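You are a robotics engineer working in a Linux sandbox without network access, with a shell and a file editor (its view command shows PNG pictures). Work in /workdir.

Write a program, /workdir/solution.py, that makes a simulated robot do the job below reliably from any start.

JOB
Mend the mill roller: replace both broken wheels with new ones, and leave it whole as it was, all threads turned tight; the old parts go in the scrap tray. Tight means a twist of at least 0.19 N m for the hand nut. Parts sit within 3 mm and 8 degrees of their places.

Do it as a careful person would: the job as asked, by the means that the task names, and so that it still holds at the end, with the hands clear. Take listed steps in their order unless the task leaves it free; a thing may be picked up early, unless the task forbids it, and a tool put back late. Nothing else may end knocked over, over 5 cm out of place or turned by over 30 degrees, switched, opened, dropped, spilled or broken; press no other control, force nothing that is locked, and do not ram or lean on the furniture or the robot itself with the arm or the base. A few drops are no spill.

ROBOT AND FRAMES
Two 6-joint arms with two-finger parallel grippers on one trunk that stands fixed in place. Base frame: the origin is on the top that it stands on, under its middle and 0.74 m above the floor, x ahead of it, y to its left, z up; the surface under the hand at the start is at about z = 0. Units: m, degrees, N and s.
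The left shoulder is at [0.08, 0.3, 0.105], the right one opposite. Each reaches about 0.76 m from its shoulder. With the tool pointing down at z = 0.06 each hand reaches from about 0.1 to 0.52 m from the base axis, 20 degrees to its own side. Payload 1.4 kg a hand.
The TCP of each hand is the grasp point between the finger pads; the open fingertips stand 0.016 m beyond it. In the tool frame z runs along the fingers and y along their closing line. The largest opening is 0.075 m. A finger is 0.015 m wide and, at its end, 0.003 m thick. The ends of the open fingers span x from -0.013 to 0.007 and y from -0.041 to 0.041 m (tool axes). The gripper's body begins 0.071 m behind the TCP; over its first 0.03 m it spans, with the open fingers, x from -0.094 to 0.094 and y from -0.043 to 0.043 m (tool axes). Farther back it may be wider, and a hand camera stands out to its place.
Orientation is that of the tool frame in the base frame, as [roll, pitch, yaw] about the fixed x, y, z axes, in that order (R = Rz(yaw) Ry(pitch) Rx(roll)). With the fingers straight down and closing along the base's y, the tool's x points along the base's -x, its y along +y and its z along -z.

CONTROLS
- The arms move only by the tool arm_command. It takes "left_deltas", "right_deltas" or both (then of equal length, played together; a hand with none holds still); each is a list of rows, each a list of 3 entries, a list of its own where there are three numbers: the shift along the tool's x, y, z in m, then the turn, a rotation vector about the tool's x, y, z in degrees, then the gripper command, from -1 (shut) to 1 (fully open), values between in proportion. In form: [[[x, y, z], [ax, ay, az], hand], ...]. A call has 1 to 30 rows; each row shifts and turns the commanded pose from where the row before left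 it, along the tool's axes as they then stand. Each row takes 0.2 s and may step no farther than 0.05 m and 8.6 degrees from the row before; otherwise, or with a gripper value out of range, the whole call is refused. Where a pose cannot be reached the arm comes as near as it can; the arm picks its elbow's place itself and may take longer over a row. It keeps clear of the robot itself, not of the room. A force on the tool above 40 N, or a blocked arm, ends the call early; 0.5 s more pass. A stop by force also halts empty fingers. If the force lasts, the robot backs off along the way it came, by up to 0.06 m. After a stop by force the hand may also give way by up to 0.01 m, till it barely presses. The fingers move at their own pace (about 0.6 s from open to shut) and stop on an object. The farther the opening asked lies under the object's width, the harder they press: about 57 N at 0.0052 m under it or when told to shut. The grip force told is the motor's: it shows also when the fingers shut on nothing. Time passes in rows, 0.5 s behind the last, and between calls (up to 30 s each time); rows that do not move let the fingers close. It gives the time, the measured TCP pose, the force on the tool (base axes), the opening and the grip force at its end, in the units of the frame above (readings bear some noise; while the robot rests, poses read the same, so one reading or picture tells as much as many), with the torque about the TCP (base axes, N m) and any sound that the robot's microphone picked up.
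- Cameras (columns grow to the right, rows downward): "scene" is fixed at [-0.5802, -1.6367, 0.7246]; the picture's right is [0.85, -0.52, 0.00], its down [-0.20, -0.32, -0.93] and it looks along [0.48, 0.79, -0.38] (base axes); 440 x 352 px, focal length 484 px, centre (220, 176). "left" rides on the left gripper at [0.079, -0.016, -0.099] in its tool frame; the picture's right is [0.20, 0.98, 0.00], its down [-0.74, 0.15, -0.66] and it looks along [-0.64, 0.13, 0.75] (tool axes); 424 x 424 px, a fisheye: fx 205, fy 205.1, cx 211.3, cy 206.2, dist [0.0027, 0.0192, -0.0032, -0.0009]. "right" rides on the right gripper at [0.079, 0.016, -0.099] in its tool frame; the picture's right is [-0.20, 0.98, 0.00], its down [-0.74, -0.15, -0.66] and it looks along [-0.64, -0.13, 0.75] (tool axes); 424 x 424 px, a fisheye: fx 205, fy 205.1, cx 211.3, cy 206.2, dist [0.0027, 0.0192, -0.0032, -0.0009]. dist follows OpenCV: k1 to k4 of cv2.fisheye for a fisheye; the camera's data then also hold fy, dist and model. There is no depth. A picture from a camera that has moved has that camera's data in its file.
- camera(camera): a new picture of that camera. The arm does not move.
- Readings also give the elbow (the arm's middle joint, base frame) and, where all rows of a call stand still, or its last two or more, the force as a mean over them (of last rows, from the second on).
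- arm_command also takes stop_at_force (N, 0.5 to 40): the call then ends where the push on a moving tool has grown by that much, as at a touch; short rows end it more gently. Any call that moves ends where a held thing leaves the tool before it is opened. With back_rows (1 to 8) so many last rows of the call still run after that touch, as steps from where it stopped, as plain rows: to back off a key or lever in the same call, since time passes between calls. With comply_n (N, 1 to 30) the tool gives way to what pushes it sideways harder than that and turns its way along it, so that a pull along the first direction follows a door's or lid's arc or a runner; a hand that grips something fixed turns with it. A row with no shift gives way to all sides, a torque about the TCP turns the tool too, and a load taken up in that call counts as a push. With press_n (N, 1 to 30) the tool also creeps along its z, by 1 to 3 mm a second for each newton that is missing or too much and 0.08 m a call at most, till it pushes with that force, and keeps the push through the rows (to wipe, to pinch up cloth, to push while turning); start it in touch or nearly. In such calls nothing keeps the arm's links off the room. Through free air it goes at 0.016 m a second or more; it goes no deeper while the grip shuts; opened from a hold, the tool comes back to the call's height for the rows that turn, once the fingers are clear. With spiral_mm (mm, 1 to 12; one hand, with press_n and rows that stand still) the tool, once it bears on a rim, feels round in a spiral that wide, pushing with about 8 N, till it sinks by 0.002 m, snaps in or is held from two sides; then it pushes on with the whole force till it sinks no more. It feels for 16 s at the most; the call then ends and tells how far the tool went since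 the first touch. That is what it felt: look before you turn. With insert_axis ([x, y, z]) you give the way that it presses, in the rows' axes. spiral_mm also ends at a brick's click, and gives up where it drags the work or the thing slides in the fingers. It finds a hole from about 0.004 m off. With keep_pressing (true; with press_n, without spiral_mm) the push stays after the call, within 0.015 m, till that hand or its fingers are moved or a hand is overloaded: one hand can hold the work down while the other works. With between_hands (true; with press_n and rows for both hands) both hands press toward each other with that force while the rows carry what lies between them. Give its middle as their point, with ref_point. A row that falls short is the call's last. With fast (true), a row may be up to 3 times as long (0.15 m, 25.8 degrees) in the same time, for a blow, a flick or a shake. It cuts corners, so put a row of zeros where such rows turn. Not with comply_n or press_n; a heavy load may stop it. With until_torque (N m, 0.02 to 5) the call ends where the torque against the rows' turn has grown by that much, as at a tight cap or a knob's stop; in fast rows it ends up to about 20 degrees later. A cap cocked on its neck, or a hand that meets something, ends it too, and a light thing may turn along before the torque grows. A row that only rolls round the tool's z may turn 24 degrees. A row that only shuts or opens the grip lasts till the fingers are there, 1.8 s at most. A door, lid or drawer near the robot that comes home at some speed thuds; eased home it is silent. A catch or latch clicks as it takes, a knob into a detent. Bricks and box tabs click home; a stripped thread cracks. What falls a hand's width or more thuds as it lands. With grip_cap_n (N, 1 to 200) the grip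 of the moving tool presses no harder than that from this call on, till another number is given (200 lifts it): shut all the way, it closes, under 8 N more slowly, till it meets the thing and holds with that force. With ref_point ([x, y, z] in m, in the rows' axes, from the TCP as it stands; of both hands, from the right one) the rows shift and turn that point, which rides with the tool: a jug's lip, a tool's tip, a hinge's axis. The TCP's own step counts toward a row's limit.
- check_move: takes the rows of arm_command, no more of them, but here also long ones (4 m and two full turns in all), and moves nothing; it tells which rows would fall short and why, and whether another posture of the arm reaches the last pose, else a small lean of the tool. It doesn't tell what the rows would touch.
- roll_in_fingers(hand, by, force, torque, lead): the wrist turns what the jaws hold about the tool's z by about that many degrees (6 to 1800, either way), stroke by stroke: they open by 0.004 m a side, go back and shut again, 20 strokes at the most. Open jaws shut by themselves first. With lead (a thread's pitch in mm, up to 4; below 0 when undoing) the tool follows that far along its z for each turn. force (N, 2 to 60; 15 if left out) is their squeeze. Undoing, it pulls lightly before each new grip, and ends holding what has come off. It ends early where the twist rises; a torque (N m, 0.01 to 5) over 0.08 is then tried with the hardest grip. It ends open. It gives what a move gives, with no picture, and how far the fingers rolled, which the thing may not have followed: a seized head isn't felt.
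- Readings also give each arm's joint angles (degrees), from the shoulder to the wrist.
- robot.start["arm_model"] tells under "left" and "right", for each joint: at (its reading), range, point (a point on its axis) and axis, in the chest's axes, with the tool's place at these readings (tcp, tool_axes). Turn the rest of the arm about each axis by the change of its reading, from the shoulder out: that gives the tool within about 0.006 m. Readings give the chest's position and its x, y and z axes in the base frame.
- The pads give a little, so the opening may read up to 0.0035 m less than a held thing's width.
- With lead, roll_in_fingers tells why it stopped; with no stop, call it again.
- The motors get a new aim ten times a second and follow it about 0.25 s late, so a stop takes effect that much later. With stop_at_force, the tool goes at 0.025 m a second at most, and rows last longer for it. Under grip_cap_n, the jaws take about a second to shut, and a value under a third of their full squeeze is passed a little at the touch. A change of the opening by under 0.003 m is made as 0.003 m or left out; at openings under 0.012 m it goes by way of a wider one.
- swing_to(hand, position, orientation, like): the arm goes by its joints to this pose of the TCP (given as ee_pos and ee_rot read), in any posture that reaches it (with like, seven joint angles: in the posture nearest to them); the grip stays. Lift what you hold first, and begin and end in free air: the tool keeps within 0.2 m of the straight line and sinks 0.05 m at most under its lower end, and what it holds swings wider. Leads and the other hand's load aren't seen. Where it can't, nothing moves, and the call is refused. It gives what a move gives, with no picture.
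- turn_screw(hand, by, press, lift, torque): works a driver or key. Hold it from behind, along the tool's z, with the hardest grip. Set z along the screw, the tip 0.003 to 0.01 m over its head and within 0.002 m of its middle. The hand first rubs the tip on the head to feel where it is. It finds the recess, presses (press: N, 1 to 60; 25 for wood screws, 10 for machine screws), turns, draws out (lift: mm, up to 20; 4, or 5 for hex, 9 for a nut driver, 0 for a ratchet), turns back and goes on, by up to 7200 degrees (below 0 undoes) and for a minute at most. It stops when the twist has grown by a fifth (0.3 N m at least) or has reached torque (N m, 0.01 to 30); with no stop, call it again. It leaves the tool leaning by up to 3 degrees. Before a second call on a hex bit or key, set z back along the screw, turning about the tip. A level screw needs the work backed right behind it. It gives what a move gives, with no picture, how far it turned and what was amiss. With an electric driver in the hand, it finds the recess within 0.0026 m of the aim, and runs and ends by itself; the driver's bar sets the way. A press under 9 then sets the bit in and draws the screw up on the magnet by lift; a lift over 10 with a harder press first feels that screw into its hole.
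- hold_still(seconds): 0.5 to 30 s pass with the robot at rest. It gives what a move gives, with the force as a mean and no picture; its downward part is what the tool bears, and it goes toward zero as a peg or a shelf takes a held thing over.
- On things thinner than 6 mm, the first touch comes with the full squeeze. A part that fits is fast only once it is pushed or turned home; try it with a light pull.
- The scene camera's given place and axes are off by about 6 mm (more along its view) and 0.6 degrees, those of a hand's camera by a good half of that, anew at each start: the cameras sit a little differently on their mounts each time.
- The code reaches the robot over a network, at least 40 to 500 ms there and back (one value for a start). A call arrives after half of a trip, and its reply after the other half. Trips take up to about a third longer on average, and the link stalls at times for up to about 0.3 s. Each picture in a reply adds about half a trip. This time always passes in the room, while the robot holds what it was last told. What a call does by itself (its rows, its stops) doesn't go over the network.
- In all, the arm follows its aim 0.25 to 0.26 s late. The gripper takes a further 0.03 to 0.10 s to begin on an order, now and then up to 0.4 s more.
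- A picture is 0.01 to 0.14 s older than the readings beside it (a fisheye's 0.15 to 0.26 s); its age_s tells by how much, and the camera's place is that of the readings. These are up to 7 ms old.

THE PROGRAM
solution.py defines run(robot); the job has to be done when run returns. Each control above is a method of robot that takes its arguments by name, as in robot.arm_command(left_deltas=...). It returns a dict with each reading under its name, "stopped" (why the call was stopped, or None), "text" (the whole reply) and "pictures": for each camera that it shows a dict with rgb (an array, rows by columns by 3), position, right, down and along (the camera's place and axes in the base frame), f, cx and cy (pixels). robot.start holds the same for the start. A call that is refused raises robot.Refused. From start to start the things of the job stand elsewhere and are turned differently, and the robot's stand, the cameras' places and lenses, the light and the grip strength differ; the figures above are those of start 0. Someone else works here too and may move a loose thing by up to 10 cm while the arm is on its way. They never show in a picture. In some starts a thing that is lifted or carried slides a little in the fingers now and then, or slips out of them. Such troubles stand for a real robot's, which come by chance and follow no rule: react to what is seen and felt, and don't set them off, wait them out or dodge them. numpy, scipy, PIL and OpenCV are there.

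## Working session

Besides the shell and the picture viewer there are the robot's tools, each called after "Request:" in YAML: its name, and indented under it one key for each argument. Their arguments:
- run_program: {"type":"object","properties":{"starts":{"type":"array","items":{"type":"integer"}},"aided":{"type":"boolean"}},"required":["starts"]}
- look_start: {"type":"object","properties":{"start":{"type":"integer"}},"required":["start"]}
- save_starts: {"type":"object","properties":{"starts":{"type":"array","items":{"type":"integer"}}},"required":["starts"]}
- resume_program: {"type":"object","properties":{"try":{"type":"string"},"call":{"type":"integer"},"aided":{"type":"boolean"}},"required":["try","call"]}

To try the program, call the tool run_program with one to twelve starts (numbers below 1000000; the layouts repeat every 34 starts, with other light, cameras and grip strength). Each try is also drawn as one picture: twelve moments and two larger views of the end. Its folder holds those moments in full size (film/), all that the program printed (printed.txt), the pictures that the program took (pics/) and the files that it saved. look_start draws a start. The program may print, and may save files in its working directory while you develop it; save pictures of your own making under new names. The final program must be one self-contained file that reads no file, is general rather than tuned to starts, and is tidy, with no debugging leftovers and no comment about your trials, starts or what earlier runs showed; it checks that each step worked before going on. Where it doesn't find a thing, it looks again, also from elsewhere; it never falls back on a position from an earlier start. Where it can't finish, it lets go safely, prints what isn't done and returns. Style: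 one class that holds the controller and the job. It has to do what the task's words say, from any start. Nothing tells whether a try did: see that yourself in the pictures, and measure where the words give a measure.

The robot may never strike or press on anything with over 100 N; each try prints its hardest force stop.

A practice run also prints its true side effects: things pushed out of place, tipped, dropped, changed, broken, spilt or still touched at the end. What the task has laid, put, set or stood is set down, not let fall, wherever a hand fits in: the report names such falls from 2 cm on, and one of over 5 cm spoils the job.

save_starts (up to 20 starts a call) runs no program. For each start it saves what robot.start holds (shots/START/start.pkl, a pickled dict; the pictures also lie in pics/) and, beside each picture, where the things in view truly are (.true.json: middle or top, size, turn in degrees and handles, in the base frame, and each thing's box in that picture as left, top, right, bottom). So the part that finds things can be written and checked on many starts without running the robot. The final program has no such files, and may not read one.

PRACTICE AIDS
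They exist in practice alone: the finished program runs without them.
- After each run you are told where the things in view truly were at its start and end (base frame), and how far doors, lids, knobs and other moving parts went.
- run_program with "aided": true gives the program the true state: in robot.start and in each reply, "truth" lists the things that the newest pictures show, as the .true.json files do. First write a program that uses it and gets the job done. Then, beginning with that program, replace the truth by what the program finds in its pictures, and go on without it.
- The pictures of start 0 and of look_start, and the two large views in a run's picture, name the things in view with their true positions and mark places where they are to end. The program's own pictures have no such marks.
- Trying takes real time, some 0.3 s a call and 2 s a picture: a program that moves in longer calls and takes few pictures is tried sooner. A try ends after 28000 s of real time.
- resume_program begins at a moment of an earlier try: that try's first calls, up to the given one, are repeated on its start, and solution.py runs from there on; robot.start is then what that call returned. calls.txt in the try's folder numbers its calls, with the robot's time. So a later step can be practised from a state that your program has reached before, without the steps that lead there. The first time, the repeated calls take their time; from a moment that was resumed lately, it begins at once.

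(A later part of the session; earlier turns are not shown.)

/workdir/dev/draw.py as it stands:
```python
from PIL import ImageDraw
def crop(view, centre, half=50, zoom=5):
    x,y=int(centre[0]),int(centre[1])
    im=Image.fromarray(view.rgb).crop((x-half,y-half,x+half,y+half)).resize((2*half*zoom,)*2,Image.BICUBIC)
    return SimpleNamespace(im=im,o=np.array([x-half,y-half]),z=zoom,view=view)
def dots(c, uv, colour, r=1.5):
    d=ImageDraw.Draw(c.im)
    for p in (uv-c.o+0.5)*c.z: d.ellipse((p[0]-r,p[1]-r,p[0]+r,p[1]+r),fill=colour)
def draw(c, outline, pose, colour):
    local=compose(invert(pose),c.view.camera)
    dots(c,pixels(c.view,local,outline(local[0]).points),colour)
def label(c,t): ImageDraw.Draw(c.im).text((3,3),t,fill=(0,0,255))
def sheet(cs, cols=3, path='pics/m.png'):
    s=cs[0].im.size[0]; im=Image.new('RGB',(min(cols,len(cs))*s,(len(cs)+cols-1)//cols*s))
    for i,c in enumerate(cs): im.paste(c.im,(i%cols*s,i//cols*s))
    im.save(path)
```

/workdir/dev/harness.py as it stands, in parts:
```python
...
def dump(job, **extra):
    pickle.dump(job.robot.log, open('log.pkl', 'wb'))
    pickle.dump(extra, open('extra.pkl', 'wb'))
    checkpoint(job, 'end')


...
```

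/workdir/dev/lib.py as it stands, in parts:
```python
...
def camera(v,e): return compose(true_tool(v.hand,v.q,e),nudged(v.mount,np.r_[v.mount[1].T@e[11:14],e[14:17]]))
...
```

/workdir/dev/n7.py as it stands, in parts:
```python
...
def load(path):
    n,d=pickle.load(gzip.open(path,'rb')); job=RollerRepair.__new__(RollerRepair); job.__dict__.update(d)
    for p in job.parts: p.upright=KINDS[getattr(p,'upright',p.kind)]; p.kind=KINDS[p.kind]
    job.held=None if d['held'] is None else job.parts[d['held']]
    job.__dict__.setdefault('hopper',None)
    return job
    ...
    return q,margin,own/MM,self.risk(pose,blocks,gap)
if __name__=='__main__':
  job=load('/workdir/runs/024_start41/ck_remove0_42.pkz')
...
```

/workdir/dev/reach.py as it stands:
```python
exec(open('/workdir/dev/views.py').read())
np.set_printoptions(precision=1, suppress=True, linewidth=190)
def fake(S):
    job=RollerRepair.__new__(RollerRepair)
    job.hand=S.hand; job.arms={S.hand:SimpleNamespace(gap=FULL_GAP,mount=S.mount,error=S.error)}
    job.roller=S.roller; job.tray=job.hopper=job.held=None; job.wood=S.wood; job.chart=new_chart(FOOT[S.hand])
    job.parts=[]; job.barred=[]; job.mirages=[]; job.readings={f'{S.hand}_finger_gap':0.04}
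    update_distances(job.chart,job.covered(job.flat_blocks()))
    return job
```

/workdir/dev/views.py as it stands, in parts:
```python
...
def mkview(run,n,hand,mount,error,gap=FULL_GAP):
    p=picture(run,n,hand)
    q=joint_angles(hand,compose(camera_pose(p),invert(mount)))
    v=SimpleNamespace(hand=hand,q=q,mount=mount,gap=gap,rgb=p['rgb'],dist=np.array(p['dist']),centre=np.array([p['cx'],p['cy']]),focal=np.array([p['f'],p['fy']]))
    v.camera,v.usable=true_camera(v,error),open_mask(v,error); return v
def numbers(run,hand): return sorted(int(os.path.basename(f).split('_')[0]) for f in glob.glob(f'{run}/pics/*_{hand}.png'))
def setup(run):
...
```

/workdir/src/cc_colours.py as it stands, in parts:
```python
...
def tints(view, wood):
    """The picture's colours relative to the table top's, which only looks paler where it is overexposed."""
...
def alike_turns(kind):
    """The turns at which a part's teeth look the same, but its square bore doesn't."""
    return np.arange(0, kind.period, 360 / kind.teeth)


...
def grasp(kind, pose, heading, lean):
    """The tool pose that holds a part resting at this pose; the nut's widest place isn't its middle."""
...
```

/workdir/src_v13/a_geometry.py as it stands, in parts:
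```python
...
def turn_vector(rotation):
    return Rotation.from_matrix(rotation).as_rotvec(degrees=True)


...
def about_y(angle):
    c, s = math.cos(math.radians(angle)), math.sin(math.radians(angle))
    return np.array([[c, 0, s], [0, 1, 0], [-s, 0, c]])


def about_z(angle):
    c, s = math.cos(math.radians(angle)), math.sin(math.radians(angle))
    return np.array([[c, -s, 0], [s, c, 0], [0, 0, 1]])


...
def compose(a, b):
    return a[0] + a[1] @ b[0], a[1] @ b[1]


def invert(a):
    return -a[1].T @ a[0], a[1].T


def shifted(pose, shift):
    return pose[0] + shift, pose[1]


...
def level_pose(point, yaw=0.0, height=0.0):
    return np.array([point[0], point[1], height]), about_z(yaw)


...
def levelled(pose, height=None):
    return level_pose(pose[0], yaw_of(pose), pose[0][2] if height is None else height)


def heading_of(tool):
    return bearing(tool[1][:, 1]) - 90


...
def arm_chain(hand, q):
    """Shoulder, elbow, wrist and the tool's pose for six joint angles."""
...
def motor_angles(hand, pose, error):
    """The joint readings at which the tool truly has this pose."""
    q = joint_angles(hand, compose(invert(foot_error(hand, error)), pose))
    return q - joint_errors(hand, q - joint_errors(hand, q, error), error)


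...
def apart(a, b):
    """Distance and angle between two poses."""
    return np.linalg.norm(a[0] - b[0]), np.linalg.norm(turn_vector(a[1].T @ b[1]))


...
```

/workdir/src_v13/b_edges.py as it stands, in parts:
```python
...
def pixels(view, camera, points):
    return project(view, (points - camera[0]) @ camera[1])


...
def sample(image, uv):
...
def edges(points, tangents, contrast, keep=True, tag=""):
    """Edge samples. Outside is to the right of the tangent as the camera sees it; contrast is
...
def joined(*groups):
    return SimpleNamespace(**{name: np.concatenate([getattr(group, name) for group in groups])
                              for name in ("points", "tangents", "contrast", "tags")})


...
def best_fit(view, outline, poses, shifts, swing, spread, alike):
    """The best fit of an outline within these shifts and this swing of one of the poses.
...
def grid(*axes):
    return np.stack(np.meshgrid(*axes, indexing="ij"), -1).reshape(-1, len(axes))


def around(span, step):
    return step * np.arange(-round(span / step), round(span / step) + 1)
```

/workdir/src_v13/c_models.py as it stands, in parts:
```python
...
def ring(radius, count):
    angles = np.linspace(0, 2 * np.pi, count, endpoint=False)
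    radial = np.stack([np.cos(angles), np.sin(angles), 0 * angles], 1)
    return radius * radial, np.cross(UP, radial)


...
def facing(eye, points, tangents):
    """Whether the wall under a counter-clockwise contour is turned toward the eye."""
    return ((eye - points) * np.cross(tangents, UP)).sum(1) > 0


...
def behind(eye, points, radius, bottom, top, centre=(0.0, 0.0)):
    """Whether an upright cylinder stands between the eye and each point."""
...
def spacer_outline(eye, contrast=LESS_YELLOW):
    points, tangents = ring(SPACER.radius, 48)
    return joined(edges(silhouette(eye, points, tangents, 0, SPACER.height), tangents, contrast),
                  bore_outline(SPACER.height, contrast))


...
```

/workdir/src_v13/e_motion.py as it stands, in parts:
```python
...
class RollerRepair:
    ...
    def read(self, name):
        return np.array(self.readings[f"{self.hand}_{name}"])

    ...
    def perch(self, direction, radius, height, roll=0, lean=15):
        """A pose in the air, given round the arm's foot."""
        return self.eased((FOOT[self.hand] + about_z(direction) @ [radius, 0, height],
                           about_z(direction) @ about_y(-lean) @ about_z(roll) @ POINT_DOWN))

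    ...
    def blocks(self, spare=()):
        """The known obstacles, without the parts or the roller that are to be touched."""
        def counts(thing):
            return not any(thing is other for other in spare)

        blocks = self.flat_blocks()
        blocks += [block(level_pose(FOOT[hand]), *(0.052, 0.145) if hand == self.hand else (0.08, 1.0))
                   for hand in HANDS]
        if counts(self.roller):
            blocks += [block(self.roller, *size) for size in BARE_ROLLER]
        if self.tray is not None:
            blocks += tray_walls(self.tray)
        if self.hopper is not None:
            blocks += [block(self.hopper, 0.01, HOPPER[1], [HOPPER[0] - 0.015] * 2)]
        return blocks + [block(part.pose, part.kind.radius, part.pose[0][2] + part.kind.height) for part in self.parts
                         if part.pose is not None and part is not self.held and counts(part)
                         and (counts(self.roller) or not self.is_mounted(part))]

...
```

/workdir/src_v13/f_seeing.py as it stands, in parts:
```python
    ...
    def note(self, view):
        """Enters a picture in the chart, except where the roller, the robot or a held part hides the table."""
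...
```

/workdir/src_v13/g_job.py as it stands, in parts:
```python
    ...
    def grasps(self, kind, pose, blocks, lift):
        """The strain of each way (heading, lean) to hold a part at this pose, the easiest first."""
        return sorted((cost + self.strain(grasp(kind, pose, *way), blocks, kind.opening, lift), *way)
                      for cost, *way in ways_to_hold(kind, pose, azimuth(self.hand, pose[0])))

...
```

```bash
cd /workdir && cat > /tmp/a.py <<'E'
exec(open('/workdir/dev/reach.py').read())
run='runs/085_start68032'; S=setup(run); job=fake(S)
def show(tag):
  for place in ((0.155,0.261),(0.15,0.25),(0.175,0.275)):
    for z in (0.012,0):
        pose=level_pose(place,0,z)
        print(tag,place,z,np.array(job.grasps(NEW_WHEEL,pose,job.blocks(),LIFT)[:3]).round(0).tolist())
show('empty')
for n in numbers(run,'right')[-29:]:
    job.note(mkview(run,n,S.hand,S.mount,S.error))
show('chart')
R=pickle.load(open('/tmp/tools.pkl','rb'))
print([(n,(t[0]/MM).round()) for n,t in R[run] if t[0][1]>0.1])
E
python3 /tmp/a.py
```

```text
empty (0.155, 0.261) 0.012 [[2124.0, 126.0, 40.0], [2226.0, 120.0, 40.0], [2360.0, 114.0, 40.0]]
empty (0.155, 0.261) 0 [[2123.0, 126.0, 40.0], [2226.0, 120.0, 40.0], [2360.0, 114.0, 40.0]]
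empty (0.15, 0.25) 0.012 [[20.0, 132.0, 40.0], [45.0, 126.0, 40.0], [2106.0, 120.0, 40.0]]
empty (0.15, 0.25) 0 [[20.0, 132.0, 40.0], [45.0, 126.0, 40.0], [2106.0, 120.0, 40.0]]
empty (0.175, 0.275) 0.012 [[36.0, 114.0, 40.0], [2077.0, 108.0, 40.0], [2135.0, 102.0, 40.0]]
empty (0.175, 0.275) 0 [[21.0, 120.0, 40.0], [36.0, 114.0, 40.0], [2077.0, 108.0, 40.0]]
chart (0.155, 0.261) 0.012 [[2124.0, 126.0, 40.0], [2226.0, 120.0, 40.0], [2360.0, 114.0, 40.0]]
chart (0.155, 0.261) 0 [[2123.0, 126.0, 40.0], [2226.0, 120.0, 40.0], [2360.0, 114.0, 40.0]]
chart (0.15, 0.25) 0.012 [[20.0, 132.0, 40.0], [45.0, 126.0, 40.0], [2106.0, 120.0, 40.0]]
chart (0.15, 0.25) 0 [[20.0, 132.0, 40.0], [45.0, 126.0, 40.0], [2106.0, 120.0, 40.0]]
chart (0.175, 0.275) 0.012 [[36.0, 114.0, 40.0], [2077.0, 108.0, 40.0], [2135.0, 102.0, 40.0]]
chart (0.175, 0.275) 0 [[21.0, 120.0, 40.0], [36.0, 114.0, 40.0], [2077.0, 108.0, 40.0]]
[(362, array([146., 183.,  92.])), (365, array([150., 179.,  42.]))]
```

```bash
cd /workdir && cat > /tmp/a.py <<'E'
exec(open('/workdir/dev/reach.py').read()); exec(open('/workdir/dev/draw.py').read())
run='runs/085_start68032'; S=setup(run); job=fake(S)
L=setup('runs/085_start102002'); L.error=0*L.error; other=fake(L)
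pose=other.perch(45,0.28,0.32); q=motor_angles('left',pose,L.error); sh,el,wr,_=arm_chain('left',q); print(q,sh/MM,el/MM,wr/MM)
cs=[]
for n in (362,365):
    v=mkview(run,n,'right',S.mount,S.error); c=crop(v,(212,212),212,2)
    for z in (0.0,0.05,0.1,0.145): dots(c,pixels(v,v.camera,FOOT['left']+ring(0.052,40)[0]+z*UP),(255,0,0))
    for z in (0.19,0.24,0.3): dots(c,pixels(v,v.camera,sh*[1,1,0]+ring(0.045,40)[0]+z*UP),(0,255,0))
    cs.append(c)
sheet(cs)
E
python3 /tmp/a.py
```

```text
[-45.   -7.9  67.2  81.6  90.    0. ] [ 74.1 314.1 105. ] [ 48.4 288.4 366.5] [175.7 415.7 543.2]
```

View /workdir/pics/m.png

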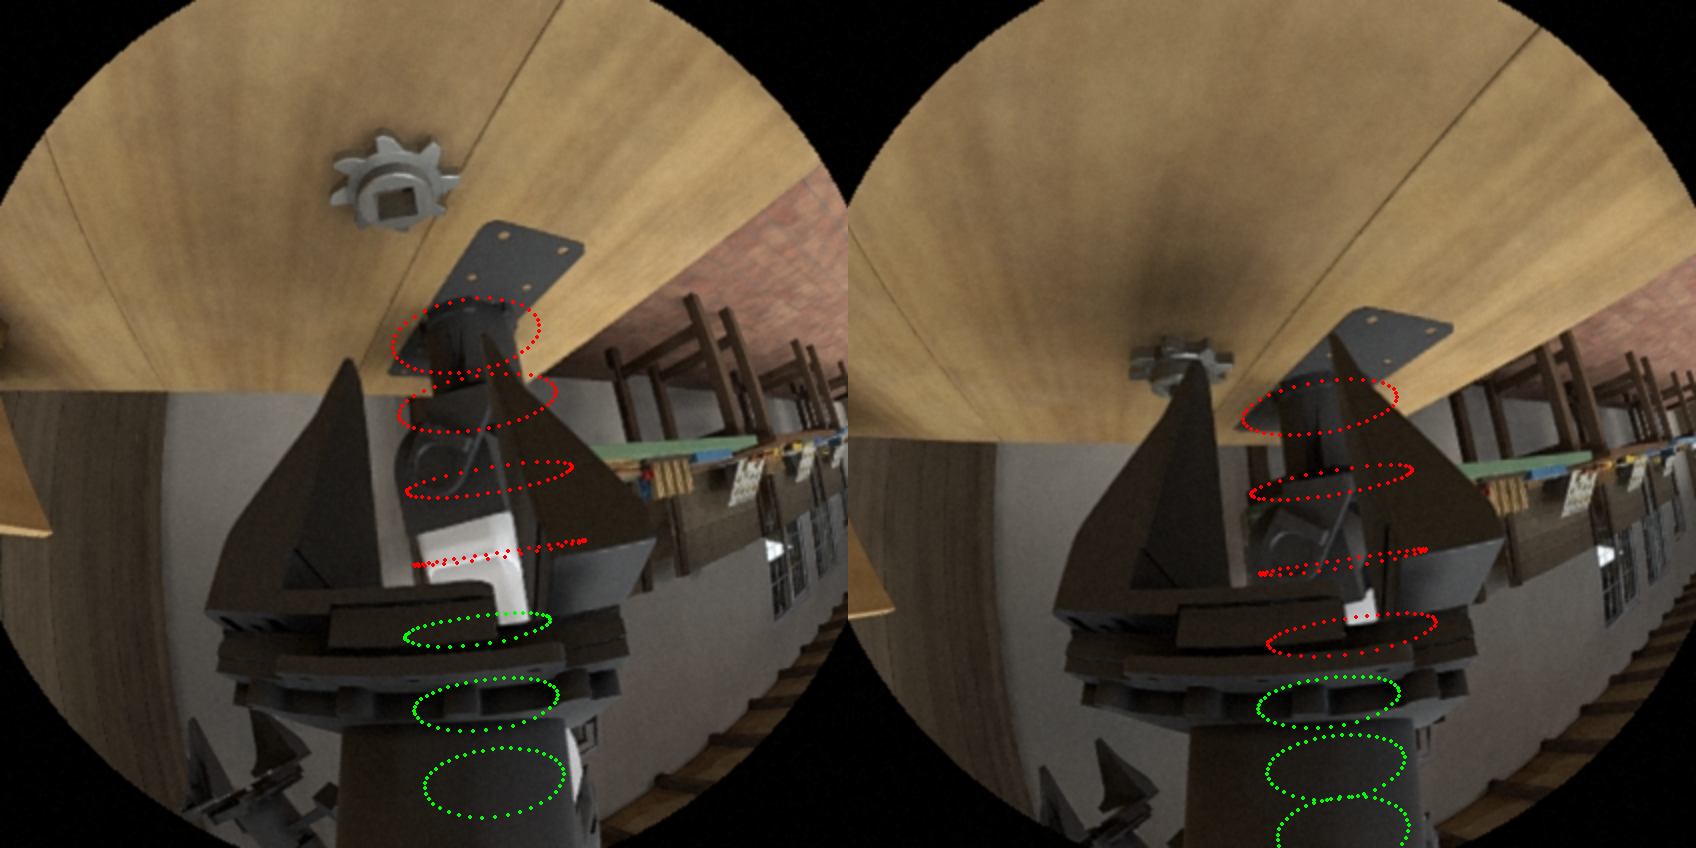

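```bash
cd /workdir && sed -i 's/else (0.08, 1.0))/else (0.06, 1.0))/' src/e_motion.py && cat > /tmp/ds.py <<'E'
import os; os.environ['OMP_NUM_THREADS']=os.environ['OPENBLAS_NUM_THREADS']='1'
exec(open('/workdir/dev/views.py').read())
from multiprocessing import Pool
R=pickle.load(open('/tmp/tools.pkl','rb'))
KINDS={'w':NEW_WHEEL,'s':RING,'g':DRIVE_GEAR,'n':HAND_NUT}
def lean_of(t):
    z=about_z(-heading_of(t))@t[1][:,2]; return math.degrees(math.atan2(z[0],-z[2]))
def one(run):
    if R[run] is None: return []
    S=setup(run); out=[]; L=R[run]; cur=None
    for i,(n,t) in enumerate(L):
        if i<30: continue
        over=np.linalg.norm((t[0]-S.roller[0])[:2])<0.03 and 0.18<t[0][2]<0.206
        if over and L[i-1][1][0][2]<0.075:
            m,tp=L[i-1]; best=None
            for k,kind in KINDS.items():
                v=mkview(run,m,S.hand,S.mount,S.error,kind.opening)
                p=level_pose(tp[0]+TIP*tp[1][:,2])
                f=best_fit(v,kind.outline,[p],grid(around(6*MM,1.2*MM),around(6*MM,1.2*MM),[0]),45,(3,3,3,1,1,3),alike_turns(kind))
                if best is None or f.share>best[0]: best=(f.share,k,f.pose)
            if best[0]<0.5: cur=None; continue
            kind=KINDS[best[1]]; pose=levelled(best[2])
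            h=compose(invert(grasp(kind,pose,heading_of(tp),5*round(lean_of(tp)/5))),pose)
            cur=(best[1],(h[0]*[1,0,1],h[1])); j=0
        elif not over: cur=None
        if over and cur:
            out.append(dict(run=run,n=n,k=cur[0],hold=cur[1],tool=t,j=j)); j+=1
    return out
with Pool(2) as P: D=sum(P.map(one,list(R),1),[])
pickle.dump(D,open('/tmp/hover.pkl','wb'))
from collections import Counter
print(sorted(Counter((d['k'],d['j']) for d in D).items()))
E
time python3 /tmp/ds.py
cat > /tmp/ev.py <<'E'
import os; os.environ['OMP_NUM_THREADS']=os.environ['OPENBLAS_NUM_THREADS']='1'
exec(open('/workdir/dev/views.py').read()); exec(open('/workdir/dev/draw.py').read())
np.set_printoptions(precision=1, suppress=True, linewidth=190)
from multiprocessing import Pool
KINDS={'w':NEW_WHEEL,'s':RING,'g':DRIVE_GEAR,'n':HAND_NUT}
D=pickle.load(open('/tmp/hover.pkl','rb'))
def view_of(d):
    S=setup(d['run']); return mkview(d['run'],d['n'],S.hand,S.mount,S.error,KINDS[d['k']].width)
def method(v,kind,t,hold):
    shifts = grid(around(7 * MM, 1.2 * MM), [0], around(7 * MM, 1.2 * MM)) @ hold[1]
    poses = [shifted(compose(t, hold), -drop * UP) for drop in (0, 0.45 * kind.height)]
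    return best_fit(v,kind.close_outline,poses,shifts,6,(2,2,2,2,2,3),(0,))
if len(sys.argv)>1 and sys.argv[1].endswith('.py'): exec(open(sys.argv[1]).read())
def one(d):
    f=method(view_of(d),KINDS[d['k']],d['tool'],d['hold'])
    nom=compose(d['tool'],d['hold']); A=about_z(-heading_of(d['tool']))
    return dict(d,share=f.share,good=f.good,pose=f.pose,dp=A@(f.pose[0]-nom[0])/MM,dr=A@turn_vector(f.pose[1]@nom[1].T))
def report(O):
    for k in KINDS:
        X=[o for o in O if o['k']==k and o['j']==0]
        if not X: continue
        A=np.array([np.r_[o['dp'],o['dr']] for o in X])
        print(k,len(X),'share',np.percentile([100*o['share'] for o in X],[0,2,10,50,90]),'med',np.median(A,0),'mad',1.48*np.median(abs(A-np.median(A,0)),0))
    for o in O:
        if np.linalg.norm(o['dp'])>3.5 or np.linalg.norm(o['dr'])>6 or o['share']<0.5:
            print(o['run'][5:],o['n'],o['k'],o['j'],o['good'],round(o['share'],2),o['dp'],o['dr'])
if __name__=='__main__' and not os.environ.get('LIB'):
    with Pool(2) as P: O=P.map(one,[d for d in D if d['k'] in os.environ.get('K','wsgn')],4)
    pickle.dump(O,open('/tmp/ev.pkl','wb')); report(O)
E
time python3 /tmp/ev.py
```

```text
[(('g', 0), 79), (('g', 1), 7), (('g', 2), 1), (('g', 3), 1), (('n', 0), 76), (('n', 1), 13), (('n', 2), 3), (('n', 3), 3), (('n', 4), 1), (('n', 5), 1), (('s', 0), 154), (('s', 1), 17), (('s', 2), 6), (('s', 3), 3), (('s', 4), 2), (('s', 5), 2), (('s', 6), 2), (('w', 0), 157), (('w', 1), 50), (('w', 2), 1)]
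w 157 share [57.7 61.3 65.6 76.3 85.5] med [ 0.9  0.1 -2.6  0.1  0.6 -0. ] mad [1.2 0.2 0.7 0.6 0.7 0.8]
s 154 share [57.4 67.9 77.3 89.4 95. ] med [-1.3  0.1  1.4 -0.1  1.2 -0.5] mad [1.3 0.2 1.  0.4 0.7 2. ]
g 79 share [45.5 68.7 79.5 89.  92.8] med [-0.4  0.2  0.8  0.   1.7  0.2] mad [0.8 0.2 0.8 0.3 0.5 0.5]
n 76 share [72.7 74.8 78.1 91.2 96.5] med [ 0.5 -0.   0.3 -0.4 -0.1 -0.4] mad [1.5 0.3 1.  0.9 1.2 1.2]
059_start862 408 s 0 52 0.81 [-2.5  0.3 -2.7] [0.7 0.9 4.7]
059_start862 430 g 0 67 0.76 [ 0.2  0.1 -6.1] [0.2 1.6 1.4]
059_start862 432 g 1 66 0.75 [ 0.5  0.  -6.1] [0. 2. 1.]
059_start862 454 n 0 54 0.9 [  1.7  -0.1 -15.9] [ 0.7 -0.3  0.4]
059_start862 456 n 1 52 0.87 [  0.9  -0.2 -15.5] [-0.3 -1.   0.3]
059_start863 476 g 1 49 0.58 [3.6 0.2 2.7] [ 0.3  0.5 -2.1]
059_start863 478 g 2 48 0.56 [ 4.6 -1.3  2. ] [-1.5  0.7 -4.9]
059_start863 480 g 3 49 0.56 [ 6.6 -2.2  1. ] [-2.5  0.7 -6.6]
059_start864 370 s 0 57 0.86 [ 0.7  0.2 -5.8] [ 0.1 -0.2 -0.1]
059_start864 372 s 1 58 0.88 [ 0.6  0.2 -5.7] [ 0.2 -0.1 -0.2]
059_start864 403 w 1 91 0.82 [ 2.2  0.2 -3.1] [0.2 0.5 1.2]
059_start864 428 s 0 59 0.91 [-1.   0.1 -3.5] [-0.4  0.5  2.5]
059_start864 442 s 2 41 0.63 [ 4.8  0.8 -9.5] [ 0.2 -1.1  3.3]
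059_start864 444 s 3 44 0.68 [ 4.7  0.9 -9.6] [ 0.5 -1.3  4.2]
059_start864 456 s 4 26 0.41 [ 1.7 -0.7 -3.7] [-2.7  0.3 -0. ]
059_start864 458 s 5 28 0.45 [ 1.6 -0.9 -3.2] [-2.8 -0.2 -0.1]
059_start864 460 s 6 25 0.4 [ 2.3 -1.  -4.2] [-2.7  1.7  0.1]
059_start864 573 n 0 53 0.91 [ -2.    0.4 -12.2] [1.5 1.8 0.1]
059_start864 575 n 1 51 0.88 [ -0.8   0.5 -13.5] [ 2.3 -0.   0. ]
059_start865 389 w 0 86 0.78 [ 1.9  0.2 -3. ] [0.9 0.3 0. ]
059_start865 437 g 0 72 0.84 [ 0.3 -0.  -3.5] [-0.4  1.4 -0.4]
059_start865 461 n 0 52 0.91 [ -2.2  -0.  -11.5] [-0.6  1.9 -0.8]
059_start865 463 n 1 53 0.93 [  0.5   0.1 -13.3] [-0.9 -0.3 -0.4]
059_start866 355 s 0 62 0.97 [-3.6  0.1 -3.4] [ 0.1  2.  -0.1]
059_start866 380 w 0 102 0.9 [ 0.8  0.1 -4. ] [1.  0.2 0.3]
059_start866 382 w 1 98 0.85 [ 1.2 -0.1 -4.2] [ 0.9  0.3 -0.1]
059_start866 430 g 0 76 0.88 [-0.7  0.  -4.1] [0.5 1.8 1.1]
059_start866 432 g 1 74 0.86 [-0.6 -0.  -4.1] [0.4 1.8 1.1]
059_start866 455 n 0 54 0.93 [  0.6  -0.2 -14.9] [-0.8  0.8 -0.5]
059_start866 457 n 1 54 0.93 [ -1.   -0.  -13.8] [-1.   2.  -0.7]
059_start867 379 s 0 60 0.92 [-2.   0.2 -4.3] [ 0.6  0.1 -4.1]
059_start867 382 s 1 61 0.94 [-2.   0.1 -4.3] [ 0.5 -0.  -4.2]
059_start867 410 w 0 92 0.79 [ 2.2  0.2 -3.6] [-0.3  0.9 -1.3]
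059_start867 412 w 1 96 0.82 [ 1.7  0.1 -3.2] [-0.3  1.2 -1.1]
059_start867 460 g 0 78 0.91 [ 0.4  0.1 -3.7] [0.2 1.4 0. ]
059_start867 462 g 1 79 0.91 [ 0.5  0.1 -3.7] [0.1 1.3 0. ]
059_start867 484 n 0 44 0.77 [  0.7   0.3 -14.4] [ 0.7 -0.1  0.7]
059_start867 486 n 1 48 0.84 [  0.3   0.1 -14.1] [ 1.  -0.3  0.6]
060_start1020 352 w 0 82 0.75 [ 2.1  0.1 -3. ] [-0.1 -0.8  0.5]
060_start1020 417 w 0 99 0.85 [ 0.9  0.2 -3.9] [ 0.  -0.7 -1. ]
060_start1020 439 w 0 69 0.62 [ 1.6  0.2 -3.1] [0.2 0.9 0.2]
060_start1020 441 w 1 76 0.67 [ 2.2  0.4 -3.4] [0.9 0.3 1.2]
060_start1021 370 s 0 53 0.84 [-3.6  0.4  2. ] [-0.1  2.8 -1.4]
060_start1021 419 s 0 50 0.82 [-3.2  0.2  2.9] [-0.6  2.5 -1.7]
060_start1022 341 w 0 93 0.79 [-0.1 -0.  -4.2] [-0.2  1.1  0.2]
060_start1022 343 w 1 96 0.81 [ 0.1  0.  -4.2] [-0.1  0.8  0.3]
060_start1023 351 w 0 93 0.8 [ 3.2  0.2 -5.8] [-0.2  0.4 -0.3]
060_start1023 353 w 1 93 0.79 [ 2.5  0.5 -5.3] [ 0.1  0.4 -0.2]
060_start1023 428 s 0 45 0.74 [ 2.5 -0.1 -0.9] [-1.2  0.8 14.3]
060_start1026 405 n 0 51 0.78 [ 3.2 -0.7 -0.9] [-0.8 -2.6 -7. ]
060_start1026 407 n 1 46 0.71 [ 3.6 -0.8 -1.3] [-0.9 -2.8 -7. ]
060_start1026 426 n 3 31 0.51 [-4.8 -0.7  5.1] [-2.7 -4.4 -4.9]
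060_start1026 428 n 4 29 0.49 [-3.7 -0.6  4.9] [-0.  -3.5 -4.9]
060_start1026 430 n 5 34 0.56 [-4.1 -0.6  5.2] [-2.4 -4.2 -4.7]
060_start1028 457 w 0 84 0.75 [ 3.1  0.4 -3.6] [ 0.7 -0.5 -0.6]
060_start1028 459 w 1 84 0.75 [ 2.8  0.4 -3.4] [ 0.3 -0.1 -0.5]
060_start1029 362 w 0 88 0.79 [ 1.9  0.1 -3.2] [-0.8 -0.3 -0.2]
060_start1029 364 w 1 91 0.82 [ 1.6 -0.  -3.1] [-1.2  0.  -0.3]
060_start1030 382 w 0 82 0.73 [ 2.1  0.3 -2.8] [0.3 1.2 0.3]
060_start1030 405 s 0 57 0.9 [-4.3  0.1  1.5] [-0.5  2.1  1.1]
060_start1031 463 n 0 58 0.85 [ 3.9 -0.1 -0. ] [ 0.3 -2.2  1.4]
060_start1033 356 w 1 80 0.71 [ 4.1  0.  -3.8] [-0.4  2.5 -0.8]
061_start1034 368 s 0 39 0.64 [ 2.6  1.4 -2.1] [2.9 5.3 2.9]
061_start1034 370 s 1 43 0.7 [ 1.7  1.3 -1.4] [2.7 6.2 3.5]
061_start1038 340 w 0 76 0.67 [ 2.   0.4 -3.1] [ 0.9 -0.1 -0.1]
061_start1039 349 w 1 85 0.77 [ 1.5  0.1 -3.2] [0.2 0.5 2. ]
061_start1040 390 s 0 51 0.84 [-3.2  0.3  1.8] [-0.3  1.8 -1.7]
061_start1041 449 w 1 96 0.81 [ 2.   0.6 -3.2] [ 0.9 -0.3  0.4]
061_start1048 401 w 0 78 0.68 [ 2.8 -0.5 -2.8] [-2.7  0.7 -1.1]
061_start1048 403 w 1 79 0.68 [ 2.6 -0.2 -2.7] [-1.2  2.2 -1.5]
061_start1048 430 s 0 35 0.57 [ 1.8 -0.7 -0.9] [ 0.3 -2.1 -7.4]
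061_start1056 360 w 0 98 0.83 [-0.1  0.  -3.5] [-0.5  0.8 -0.5]
061_start1056 411 w 0 94 0.81 [-0.9 -0.  -3.5] [-0.4  0.7 -0.2]
061_start1056 434 s 0 57 0.9 [-4.4 -0.   0.6] [-0.2  1.2  4.6]
061_start1061 721 s 0 53 0.85 [-3.9  0.   1.7] [-0.6  2.1 -2.1]
061_start1061 723 s 1 49 0.79 [-3.4 -0.2  1.5] [-0.3  1.3 -4.2]
062_start1044 368 w 0 100 0.86 [ 3.9  0.4 -4.4] [  0.4 -10.5   0.7]
062_start1045 344 w 0 84 0.75 [ 4.2 -0.2 -3.2] [-0.1  1.5  0.1]
062_start1045 346 w 1 88 0.78 [ 4.  -0.1 -2.9] [0.2 1.4 0.9]
062_start1045 378 s 0 50 0.82 [-3.4 -0.   2.7] [0.  2.9 3.4]
062_start1045 404 w 0 84 0.75 [ 2.7  0.1 -2.4] [-0.2 -3.6  2. ]
062_start1046 352 w 0 82 0.71 [ 2.8 -0.2 -3. ] [-0.9  1.2  0.3]
062_start1046 354 w 1 86 0.74 [ 3.2 -0.1 -3.1] [-0.3  1.5  0.1]
062_start1049 432 s 0 59 0.98 [-4.2  0.1  1.1] [-0.2  1.6 -1. ]
062_start1049 478 n 0 52 0.91 [ 3.6 -0.4 -0.4] [-1.6 -1.  -1.5]
062_start1050 332 s 0 51 0.85 [-3.5  0.4  2.1] [-0.1  2.3 -2.1]
062_start1050 359 w 0 74 0.64 [ 1.9  0.1 -3.5] [-0.2  1.2 -0.5]
062_start1051 383 s 0 56 0.95 [-2.9  0.4  3.1] [-0.3  1.7 -0. ]
062_start1051 385 s 1 52 0.9 [-2.6  0.2  2.7] [-0.7  1.7 -2.9]
062_start1051 437 s 0 53 0.9 [-2.4  0.4  3.2] [-0.1  1.9 -0.5]
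062_start1051 439 s 1 56 0.95 [-2.7  0.4  3.2] [ 0.   1.8 -0.7]
062_start1053 397 w 0 72 0.65 [ 2.5  0.1 -3.2] [-0.3  0.9 -0.2]
062_start1053 400 w 1 70 0.63 [ 3.1  0.2 -3.7] [-0.5  0.4 -0.2]
062_start1067 293 w 0 73 0.66 [ 2.5  0.2 -3. ] [0.1 1.6 0.1]
063_start1053 405 w 0 73 0.66 [ 3.4  0.1 -4.8] [-0.8  1.6 -0.5]
063_start1053 407 w 1 73 0.66 [ 3.2  0.2 -4.5] [-0.9  1.9 -0.6]
069_start34000 391 w 0 88 0.79 [ 2.5  0.1 -3.7] [-0.6  0.8 -0.5]
069_start34000 393 w 1 87 0.79 [ 2.5  0.2 -3.5] [-0.2  0.6 -0.1]
069_start34002 352 w 0 101 0.86 [ 1.   0.1 -3.4] [-0.6  0.8 -1.7]
069_start34002 378 s 0 54 0.89 [ 0.5  0.4 -0.5] [ 0.2 -0.3  7.6]
069_start34002 405 w 0 95 0.85 [ 1.3  0.4 -3.4] [0.5 0.3 1.1]
069_start34002 407 w 1 93 0.83 [ 1.4  0.4 -3.5] [0.6 0.3 1. ]
069_start34005 315 w 0 72 0.63 [ 2.7  0.2 -4.5] [ 0.6  0.6 -0.5]
069_start34005 317 w 1 77 0.67 [ 2.7  0.1 -4.5] [ 0.2  0.2 -0.8]
069_start34005 365 w 0 80 0.7 [ 1.5  0.2 -3.5] [0.1 2.  0.1]
069_start34005 367 w 1 80 0.7 [ 1.7  0.1 -3.6] [0.1 1.4 0.2]
069_start34007 651 w 1 69 0.62 [ 3.1  0.2 -3.2] [-0.   2.5 -3.1]
069_start34017 353 w 0 86 0.77 [ 1.9  0.2 -3. ] [ 0.5  0.5 -0.3]
069_start34017 378 s 0 44 0.75 [-0.4  0.1  0.8] [0.4 0.8 7.8]
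069_start34017 389 s 1 45 0.76 [-0.8  0.2  1.3] [0.1 2.3 5.6]
069_start34017 391 s 2 51 0.86 [-0.8  0.1  1.3] [-0.1  2.5  7.5]
069_start34017 427 w 0 93 0.82 [ 1.9  0.  -4.4] [0.1 0.8 0. ]
069_start34017 429 w 1 91 0.79 [ 1.5 -0.1 -4.1] [-0.1  1.3 -0. ]
069_start34017 454 s 0 47 0.78 [-0.7  0.   1. ] [0.1 1.  8. ]
069_start34019 377 s 0 44 0.75 [ 0.5 -0.3  1.1] [-1.3  1.  12.2]
069_start34024 354 w 0 97 0.84 [ 2.2  0.5 -5.9] [ -0.6 -11.6  -7. ]
069_start34024 400 s 0 55 0.93 [-2.5  0.3  2.6] [-0.8  1.9 -4.8]
069_start34028 460 w 0 85 0.75 [ 2.1  0.1 -3. ] [ 0.   0.4 -0.1]
069_start34031 381 s 1 52 0.9 [-2.2  0.5  2.9] [-0.1  2.7 -0.1]
069_start34031 406 w 0 85 0.76 [ 2.5  0.3 -2.6] [0.2 1.3 0.6]
069_start34033 395 w 0 83 0.72 [ 1.1  0.2 -4.3] [-0.5 -0.2  1. ]
069_start34033 397 w 1 87 0.75 [ 1.2  0.4 -4.5] [ 0.1 -0.5  1.3]
081_start68001 423 s 0 50 0.86 [-2.8  0.4  3.1] [ 0.   2.4 -2.1]
081_start68001 474 s 0 58 0.97 [-2.7  0.2  2.6] [-0.5  1.7 -0.6]
081_start68004 499 s 0 57 0.95 [-2.3  0.2  3.3] [-0.5  1.2 -1.4]
081_start68006 334 s 0 51 0.84 [-3.3  0.4  2.1] [-0.1  1.7  1.7]
081_start68008 444 w 0 85 0.73 [ 0.1  0.2 -3.6] [ 0.2  0.9 -1.5]
081_start68011 387 s 0 48 0.81 [-2.5  0.4  3.2] [-0.1  2.6 -1.6]
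081_start68011 496 n 0 48 0.75 [ 1.8 -0.9  1. ] [-0.4 -3.3 -5.8]
081_start68011 498 n 1 47 0.73 [ 1.6 -0.7  1. ] [-0.5 -3.2 -5.7]
081_start68012 351 w 1 86 0.75 [ 1.9  0.4 -2.9] [1.1 0.2 0.7]
081_start68013 372 s 0 57 0.98 [-1.5  0.4  3.4] [ 0.2 -0.3  0.3]
081_start68015 353 s 0 56 0.95 [-3.4  0.3  2.8] [-0.3  1.4  0.8]
081_start68016 333 w 0 75 0.68 [ 2.7  0.5 -3.1] [ 1.  -0.2  0.9]
081_start68016 407 s 0 46 0.75 [-0.6 -0.3  0.7] [-0.8  1.3 10.5]
085_start102002 356 s 0 44 0.69 [ 3.8  1.1 -4.6] [1.5 5.7 6.5]
085_start102002 370 s 2 38 0.62 [ 1.3  0.1 -1. ] [-0.8 -0.6  8.2]
085_start102002 372 s 3 33 0.54 [ 1.8  0.1 -1.1] [-1.5 -0.4  6. ]
085_start102002 399 w 0 94 0.82 [ 0.9 -0.  -3.8] [-0.4  0.6  0.4]
085_start68018 414 w 0 89 0.81 [ 2.3  0.2 -3. ] [0.3 0.7 0.8]
085_start68018 437 s 0 54 0.9 [ 0.5 -0.   0.8] [-0.2  0.8  8.8]
085_start68020 379 s 0 54 0.9 [-2.9  0.1  2.5] [-0.7  2.5 -3.5]
085_start68022 400 w 0 73 0.66 [ 2.8  0.3 -4.1] [0.  0.6 0.3]
085_start68022 402 w 1 76 0.68 [ 2.4  0.1 -3.7] [ 0.5  0.3 -0.5]
085_start68022 427 s 0 53 0.9 [-1.5  0.2  1.9] [-1.5  3.  -6.3]
085_start68025 393 w 0 94 0.84 [ 2.1 -0.1 -2.9] [-0.1  0.3  2.4]
085_start68025 419 s 0 53 0.87 [-3.   0.3  2.5] [0.1 1.5 0.3]
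085_start68029 366 s 0 43 0.69 [ 0.1 -0.1 -0.3] [-0.7  1.2 12.6]
085_start68029 391 w 0 92 0.78 [-0.2  0.1 -3.9] [-0.5  1.3 -0.6]
085_start68029 434 g 0 80 0.93 [-0.7  0.2 -5. ] [0.2 4.8 2.4]
085_start68029 436 g 1 78 0.9 [ 0.1  0.2 -5.3] [-0.2  4.8  2.3]
085_start68030 512 g 0 40 0.45 [10.2 -1.7 -0.6] [-2.6  1.8 -1.6]
real	1m57.050s
user	3m38.375s
sys	0m10.242s

real	0m27.204s
user	0m48.604s
sys	0m4.566s
```

```bash
cd /workdir && cat > /tmp/m1.py <<'E'
def close_spacer_outline(eye):
    points, tangents = ring(SPACER.radius, 48)
    return joined(spacer_outline(eye, ANY_CHANGE),
                  edges(points + SPACER.height * UP, tangents, ANY_CHANGE, facing(eye, points, tangents)))
if not os.environ.get('OLD'): RING.close_outline=close_spacer_outline
def method(v,kind,t,hold):
    shifts = grid(around(7 * MM, 1.2 * MM), [0], around(7 * MM, 1.2 * MM)) @ hold[1]
    pad=np.array([0,0,TIP-0.002])
    holds=[(pad+about_y(p)@(hold[0]-pad),about_y(p)@hold[1]) for p in (0,-10,10,-20,20)]
    poses = [compose(t,h) for h in holds]+[shifted(compose(t, hold), -0.45*kind.height * UP)]
    sp=(2,2,2,2,2,3)
    fits=[best_fit(v,kind.close_outline,poses,shifts,6,sp,(0,)),best_fit(v,kind.close_outline,poses[:1],shifts/4,3,sp,(0,))]
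    return max(fits[::-1],key=lambda f:f.good)
E
cat > /tmp/b.py <<'E'
import os; os.environ['LIB']='1'
exec(open('/tmp/ev.py').read())
cs=[]
for name,n in [('102002',356),('102002',358),('102002',370),('102002',372),('1034',368),('1048',430),('68029',366),('1023',428),('68030',512),('1026',405),('1026',426),('863',476)]:
    d=[d for d in D if d['run'].endswith('start'+name) and d['n']==n][0]; o=one(d); v=view_of(d); kind=KINDS[d['k']]
    c=crop(v,(210,175),52,4); draw(c,kind.close_outline,compose(d['tool'],d['hold']),(0,0,255)); draw(c,kind.close_outline,o['pose'],(255,0,0)); label(c,f'{name} {n}'); cs.append(c)
    print(name,n,o['good'],round(o['share'],2),o['dp'],o['dr'])
sheet(cs,4)
E
OLD=1 python3 /tmp/b.py /tmp/m1.py | head -8; python3 /tmp/b.py /tmp/m1.py
```

```text
102002 356 47 0.77 [-0.4  0.1  0.3] [-0.  -0.   3.1]
102002 358 51 0.85 [-0.9  0.1  0.5] [-0.2  0.3  2.9]
102002 370 40 0.65 [ 1.8  0.1 -1.3] [-1.1 -0.6  5.7]
102002 372 45 0.75 [2.9 0.3 1.1] [ -0.5 -15.1   6.8]
1034 368 55 0.93 [-0.3  0.2  1.6] [ 0.7 -0.3 -1.5]
1048 430 37 0.62 [-3.1  0.3  2.1] [-0.1  1.5  4. ]
68029 366 44 0.71 [-2.7  0.4  1.9] [-0.3  4.5 -0.5]
1023 428 45 0.74 [ 2.5 -0.1 -0.9] [-1.2  0.8 14.3]
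102002 356 61 0.81 [-1.4 -0.2  1. ] [-0.7  1.2  3.7]
102002 358 66 0.88 [ 1.1  0.3 -0.5] [-0.4 -0.4  3.9]
102002 370 58 0.72 [ 7.9  0.3 -5.1] [-2.5 -2.6  6.9]
102002 372 52 0.67 [ 7.5  0.4 -4.1] [-2.1 -3.   6.7]
1034 368 62 0.86 [-0.3  0.1  1.6] [-0.4 -0.2 -2.3]
1048 430 51 0.69 [-3.   0.   2.1] [0.4 2.1 1.8]
68029 366 52 0.69 [-1.4  0.2  1. ] [0.1 3.4 6.2]
1023 428 59 0.81 [-1.1  0.5  2. ] [ 0.1  4.3 11.7]
68030 512 40 0.45 [10.2 -1.7 -0.6] [-2.6  1.8 -1.6]
1026 405 51 0.78 [ 3.2 -0.7 -0.9] [-0.8 -2.6 -7. ]
1026 426 59 0.92 [ 4.1 -1.1  0.9] [  0.3 -11.8  -6.7]
863 476 49 0.58 [3.6 0.2 2.7] [ 0.3  0.5 -2.1]
```

View /workdir/pics/m.png

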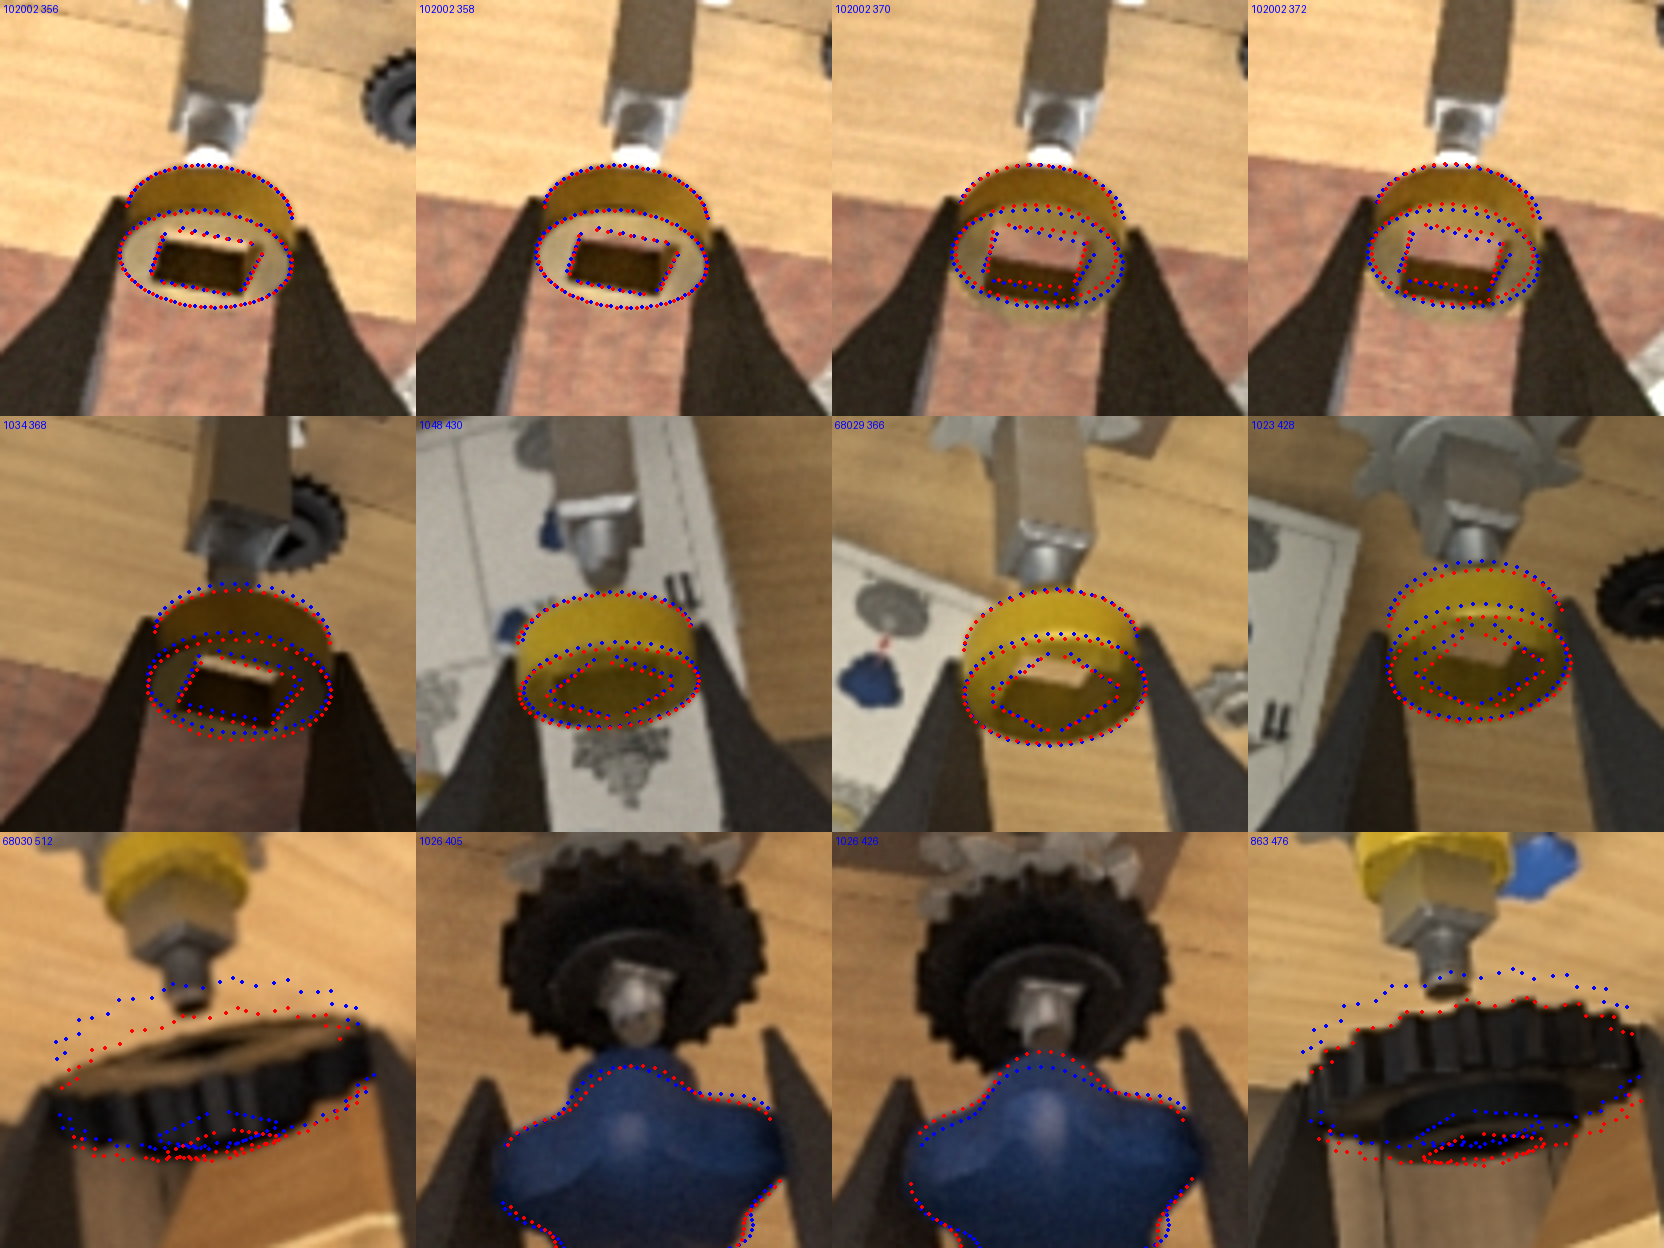

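```bash
cd /workdir && cat > /tmp/c.py <<'E'
import os; os.environ['LIB']='1'
exec(open('/tmp/ev.py').read())
SEQ=[('w',0.08),('s',0.0965),('w',0.1065),('s',0.123),('g',0.133),('n',NUT_SEAT)]
def colour(view, wood, kind, pose):
    points = pose[0] + ring(0.0125, 32)[0] + 0.004 * UP
    points = points[~behind(view.camera[0], points, 0.0105, 0, STUD_TOP, pose[0][:2])]
    return kind.colour(sample(tints(view, wood), pixels(view, view.camera, points))).mean()
items=[]
for run in sorted({d['run'] for d in D}):
    X=[d for d in D if d['run']==run and d['j']==0]
    if ''.join(d['k'] for d in X)!='wswsgn': continue
    for i,d in enumerate(X):
        if i: items.append((d,i-1,True))
        if i<5: items.append((d,i,False))
def two(a):
    d,i,there=a; S=setup(d['run']); v=view_of(d); kind=KINDS[SEQ[i][0]]; seat=levelled(S.roller,SEQ[i][1])
    def outline(eye):
        o=kind.close_outline(eye)
        return edges(o.points,o.tangents,o.contrast,~behind(eye,o.points,0.0105,0,STUD_TOP-SEQ[i][1]))
    f=best_fit(v,outline,[seat],MM*grid(around(2,1),around(2,1),[0]),0,(1,1,1,1,1,1),(0,))
    return d['run'],d['n'],i,there,colour(v,S.wood,kind,seat),f.share,apart(f.pose,seat)[0]/MM
with Pool(2) as P: O=P.map(two,items,4)
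pickle.dump(O,open('/tmp/seat.pkl','wb'))
for i in range(5):
    for there in (True,False):
        A=np.array([o[4:] for o in O if o[2]==i and o[3]==there and not o[0].endswith('102002')])
        q=[0,2,10,50] if there else [50,90,98,100]
        print(SEQ[i],there,len(A),'colour',np.percentile(100*A[:,0],q),'share',np.percentile(100*A[:,1],q),'dist',np.percentile(A[:,2],[50,90,100]))
for o in O:
    if o[0].endswith('102002') and o[3]: print(o[1:4],np.array(o[4:])*[100,100,1])
E
time python3 /tmp/c.py /tmp/m1.py
```

```text
('w', 0.08) True 66 colour [ 47.6  56.7  88.1 100. ] share [61.1 65.2 66.7 72.2] dist [1.  1.3 2. ]
('w', 0.08) False 66 colour [0.  0.  0.  4.8] share [31.1 37.4 39.8 41.1] dist [2.6 3.4 3.9]
('s', 0.0965) True 66 colour [ 33.3  45.7  77.5 100. ] share [44.6 47.6 54.9 67.9] dist [1.3 3.9 5.5]
('s', 0.0965) False 66 colour [0. 0. 0. 0.] share [53.6 58.9 62.  62.5] dist [1.7 2.4 3.3]
('w', 0.1065) True 66 colour [ 52.4  61.5  78.6 100. ] share [61.6 62.6 67.6 75.8] dist [0.7 1.3 2.8]
('w', 0.1065) False 66 colour [0.  0.  0.  9.5] share [29.4 36.4 39.9 43. ] dist [2.6 3.4 4. ]
('s', 0.123) True 66 colour [ 30.   34.8  60.8 100. ] share [45.6 48.6 65.2 78.6] dist [1.1 2.  2.5]
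('s', 0.123) False 66 colour [0. 0. 0. 0.] share [50.  58.  60.2 64.9] dist [1.7 2.4 3.5]
('g', 0.133) True 66 colour [ 95. 100. 100. 100.] share [58.1 62.  68.9 80.8] dist [0.8 1.2 1.9]
('g', 0.133) False 66 colour [ 0.  11.9 22.4 28.6] share [35.  43.8 49.1 50. ] dist [2.5 3.3 3.7]
(356, 0, True) [81.  77.1  0.6]
(399, 1, True) [42.9 39.3  3.2]
(424, 2, True) [95.2 39.3  1.4]
(449, 3, True) [33.3 35.7  1.9]
(471, 4, True) [95.2 42.6  1.5]
real	0m19.708s
user	0m32.306s
sys	0m6.306s
```

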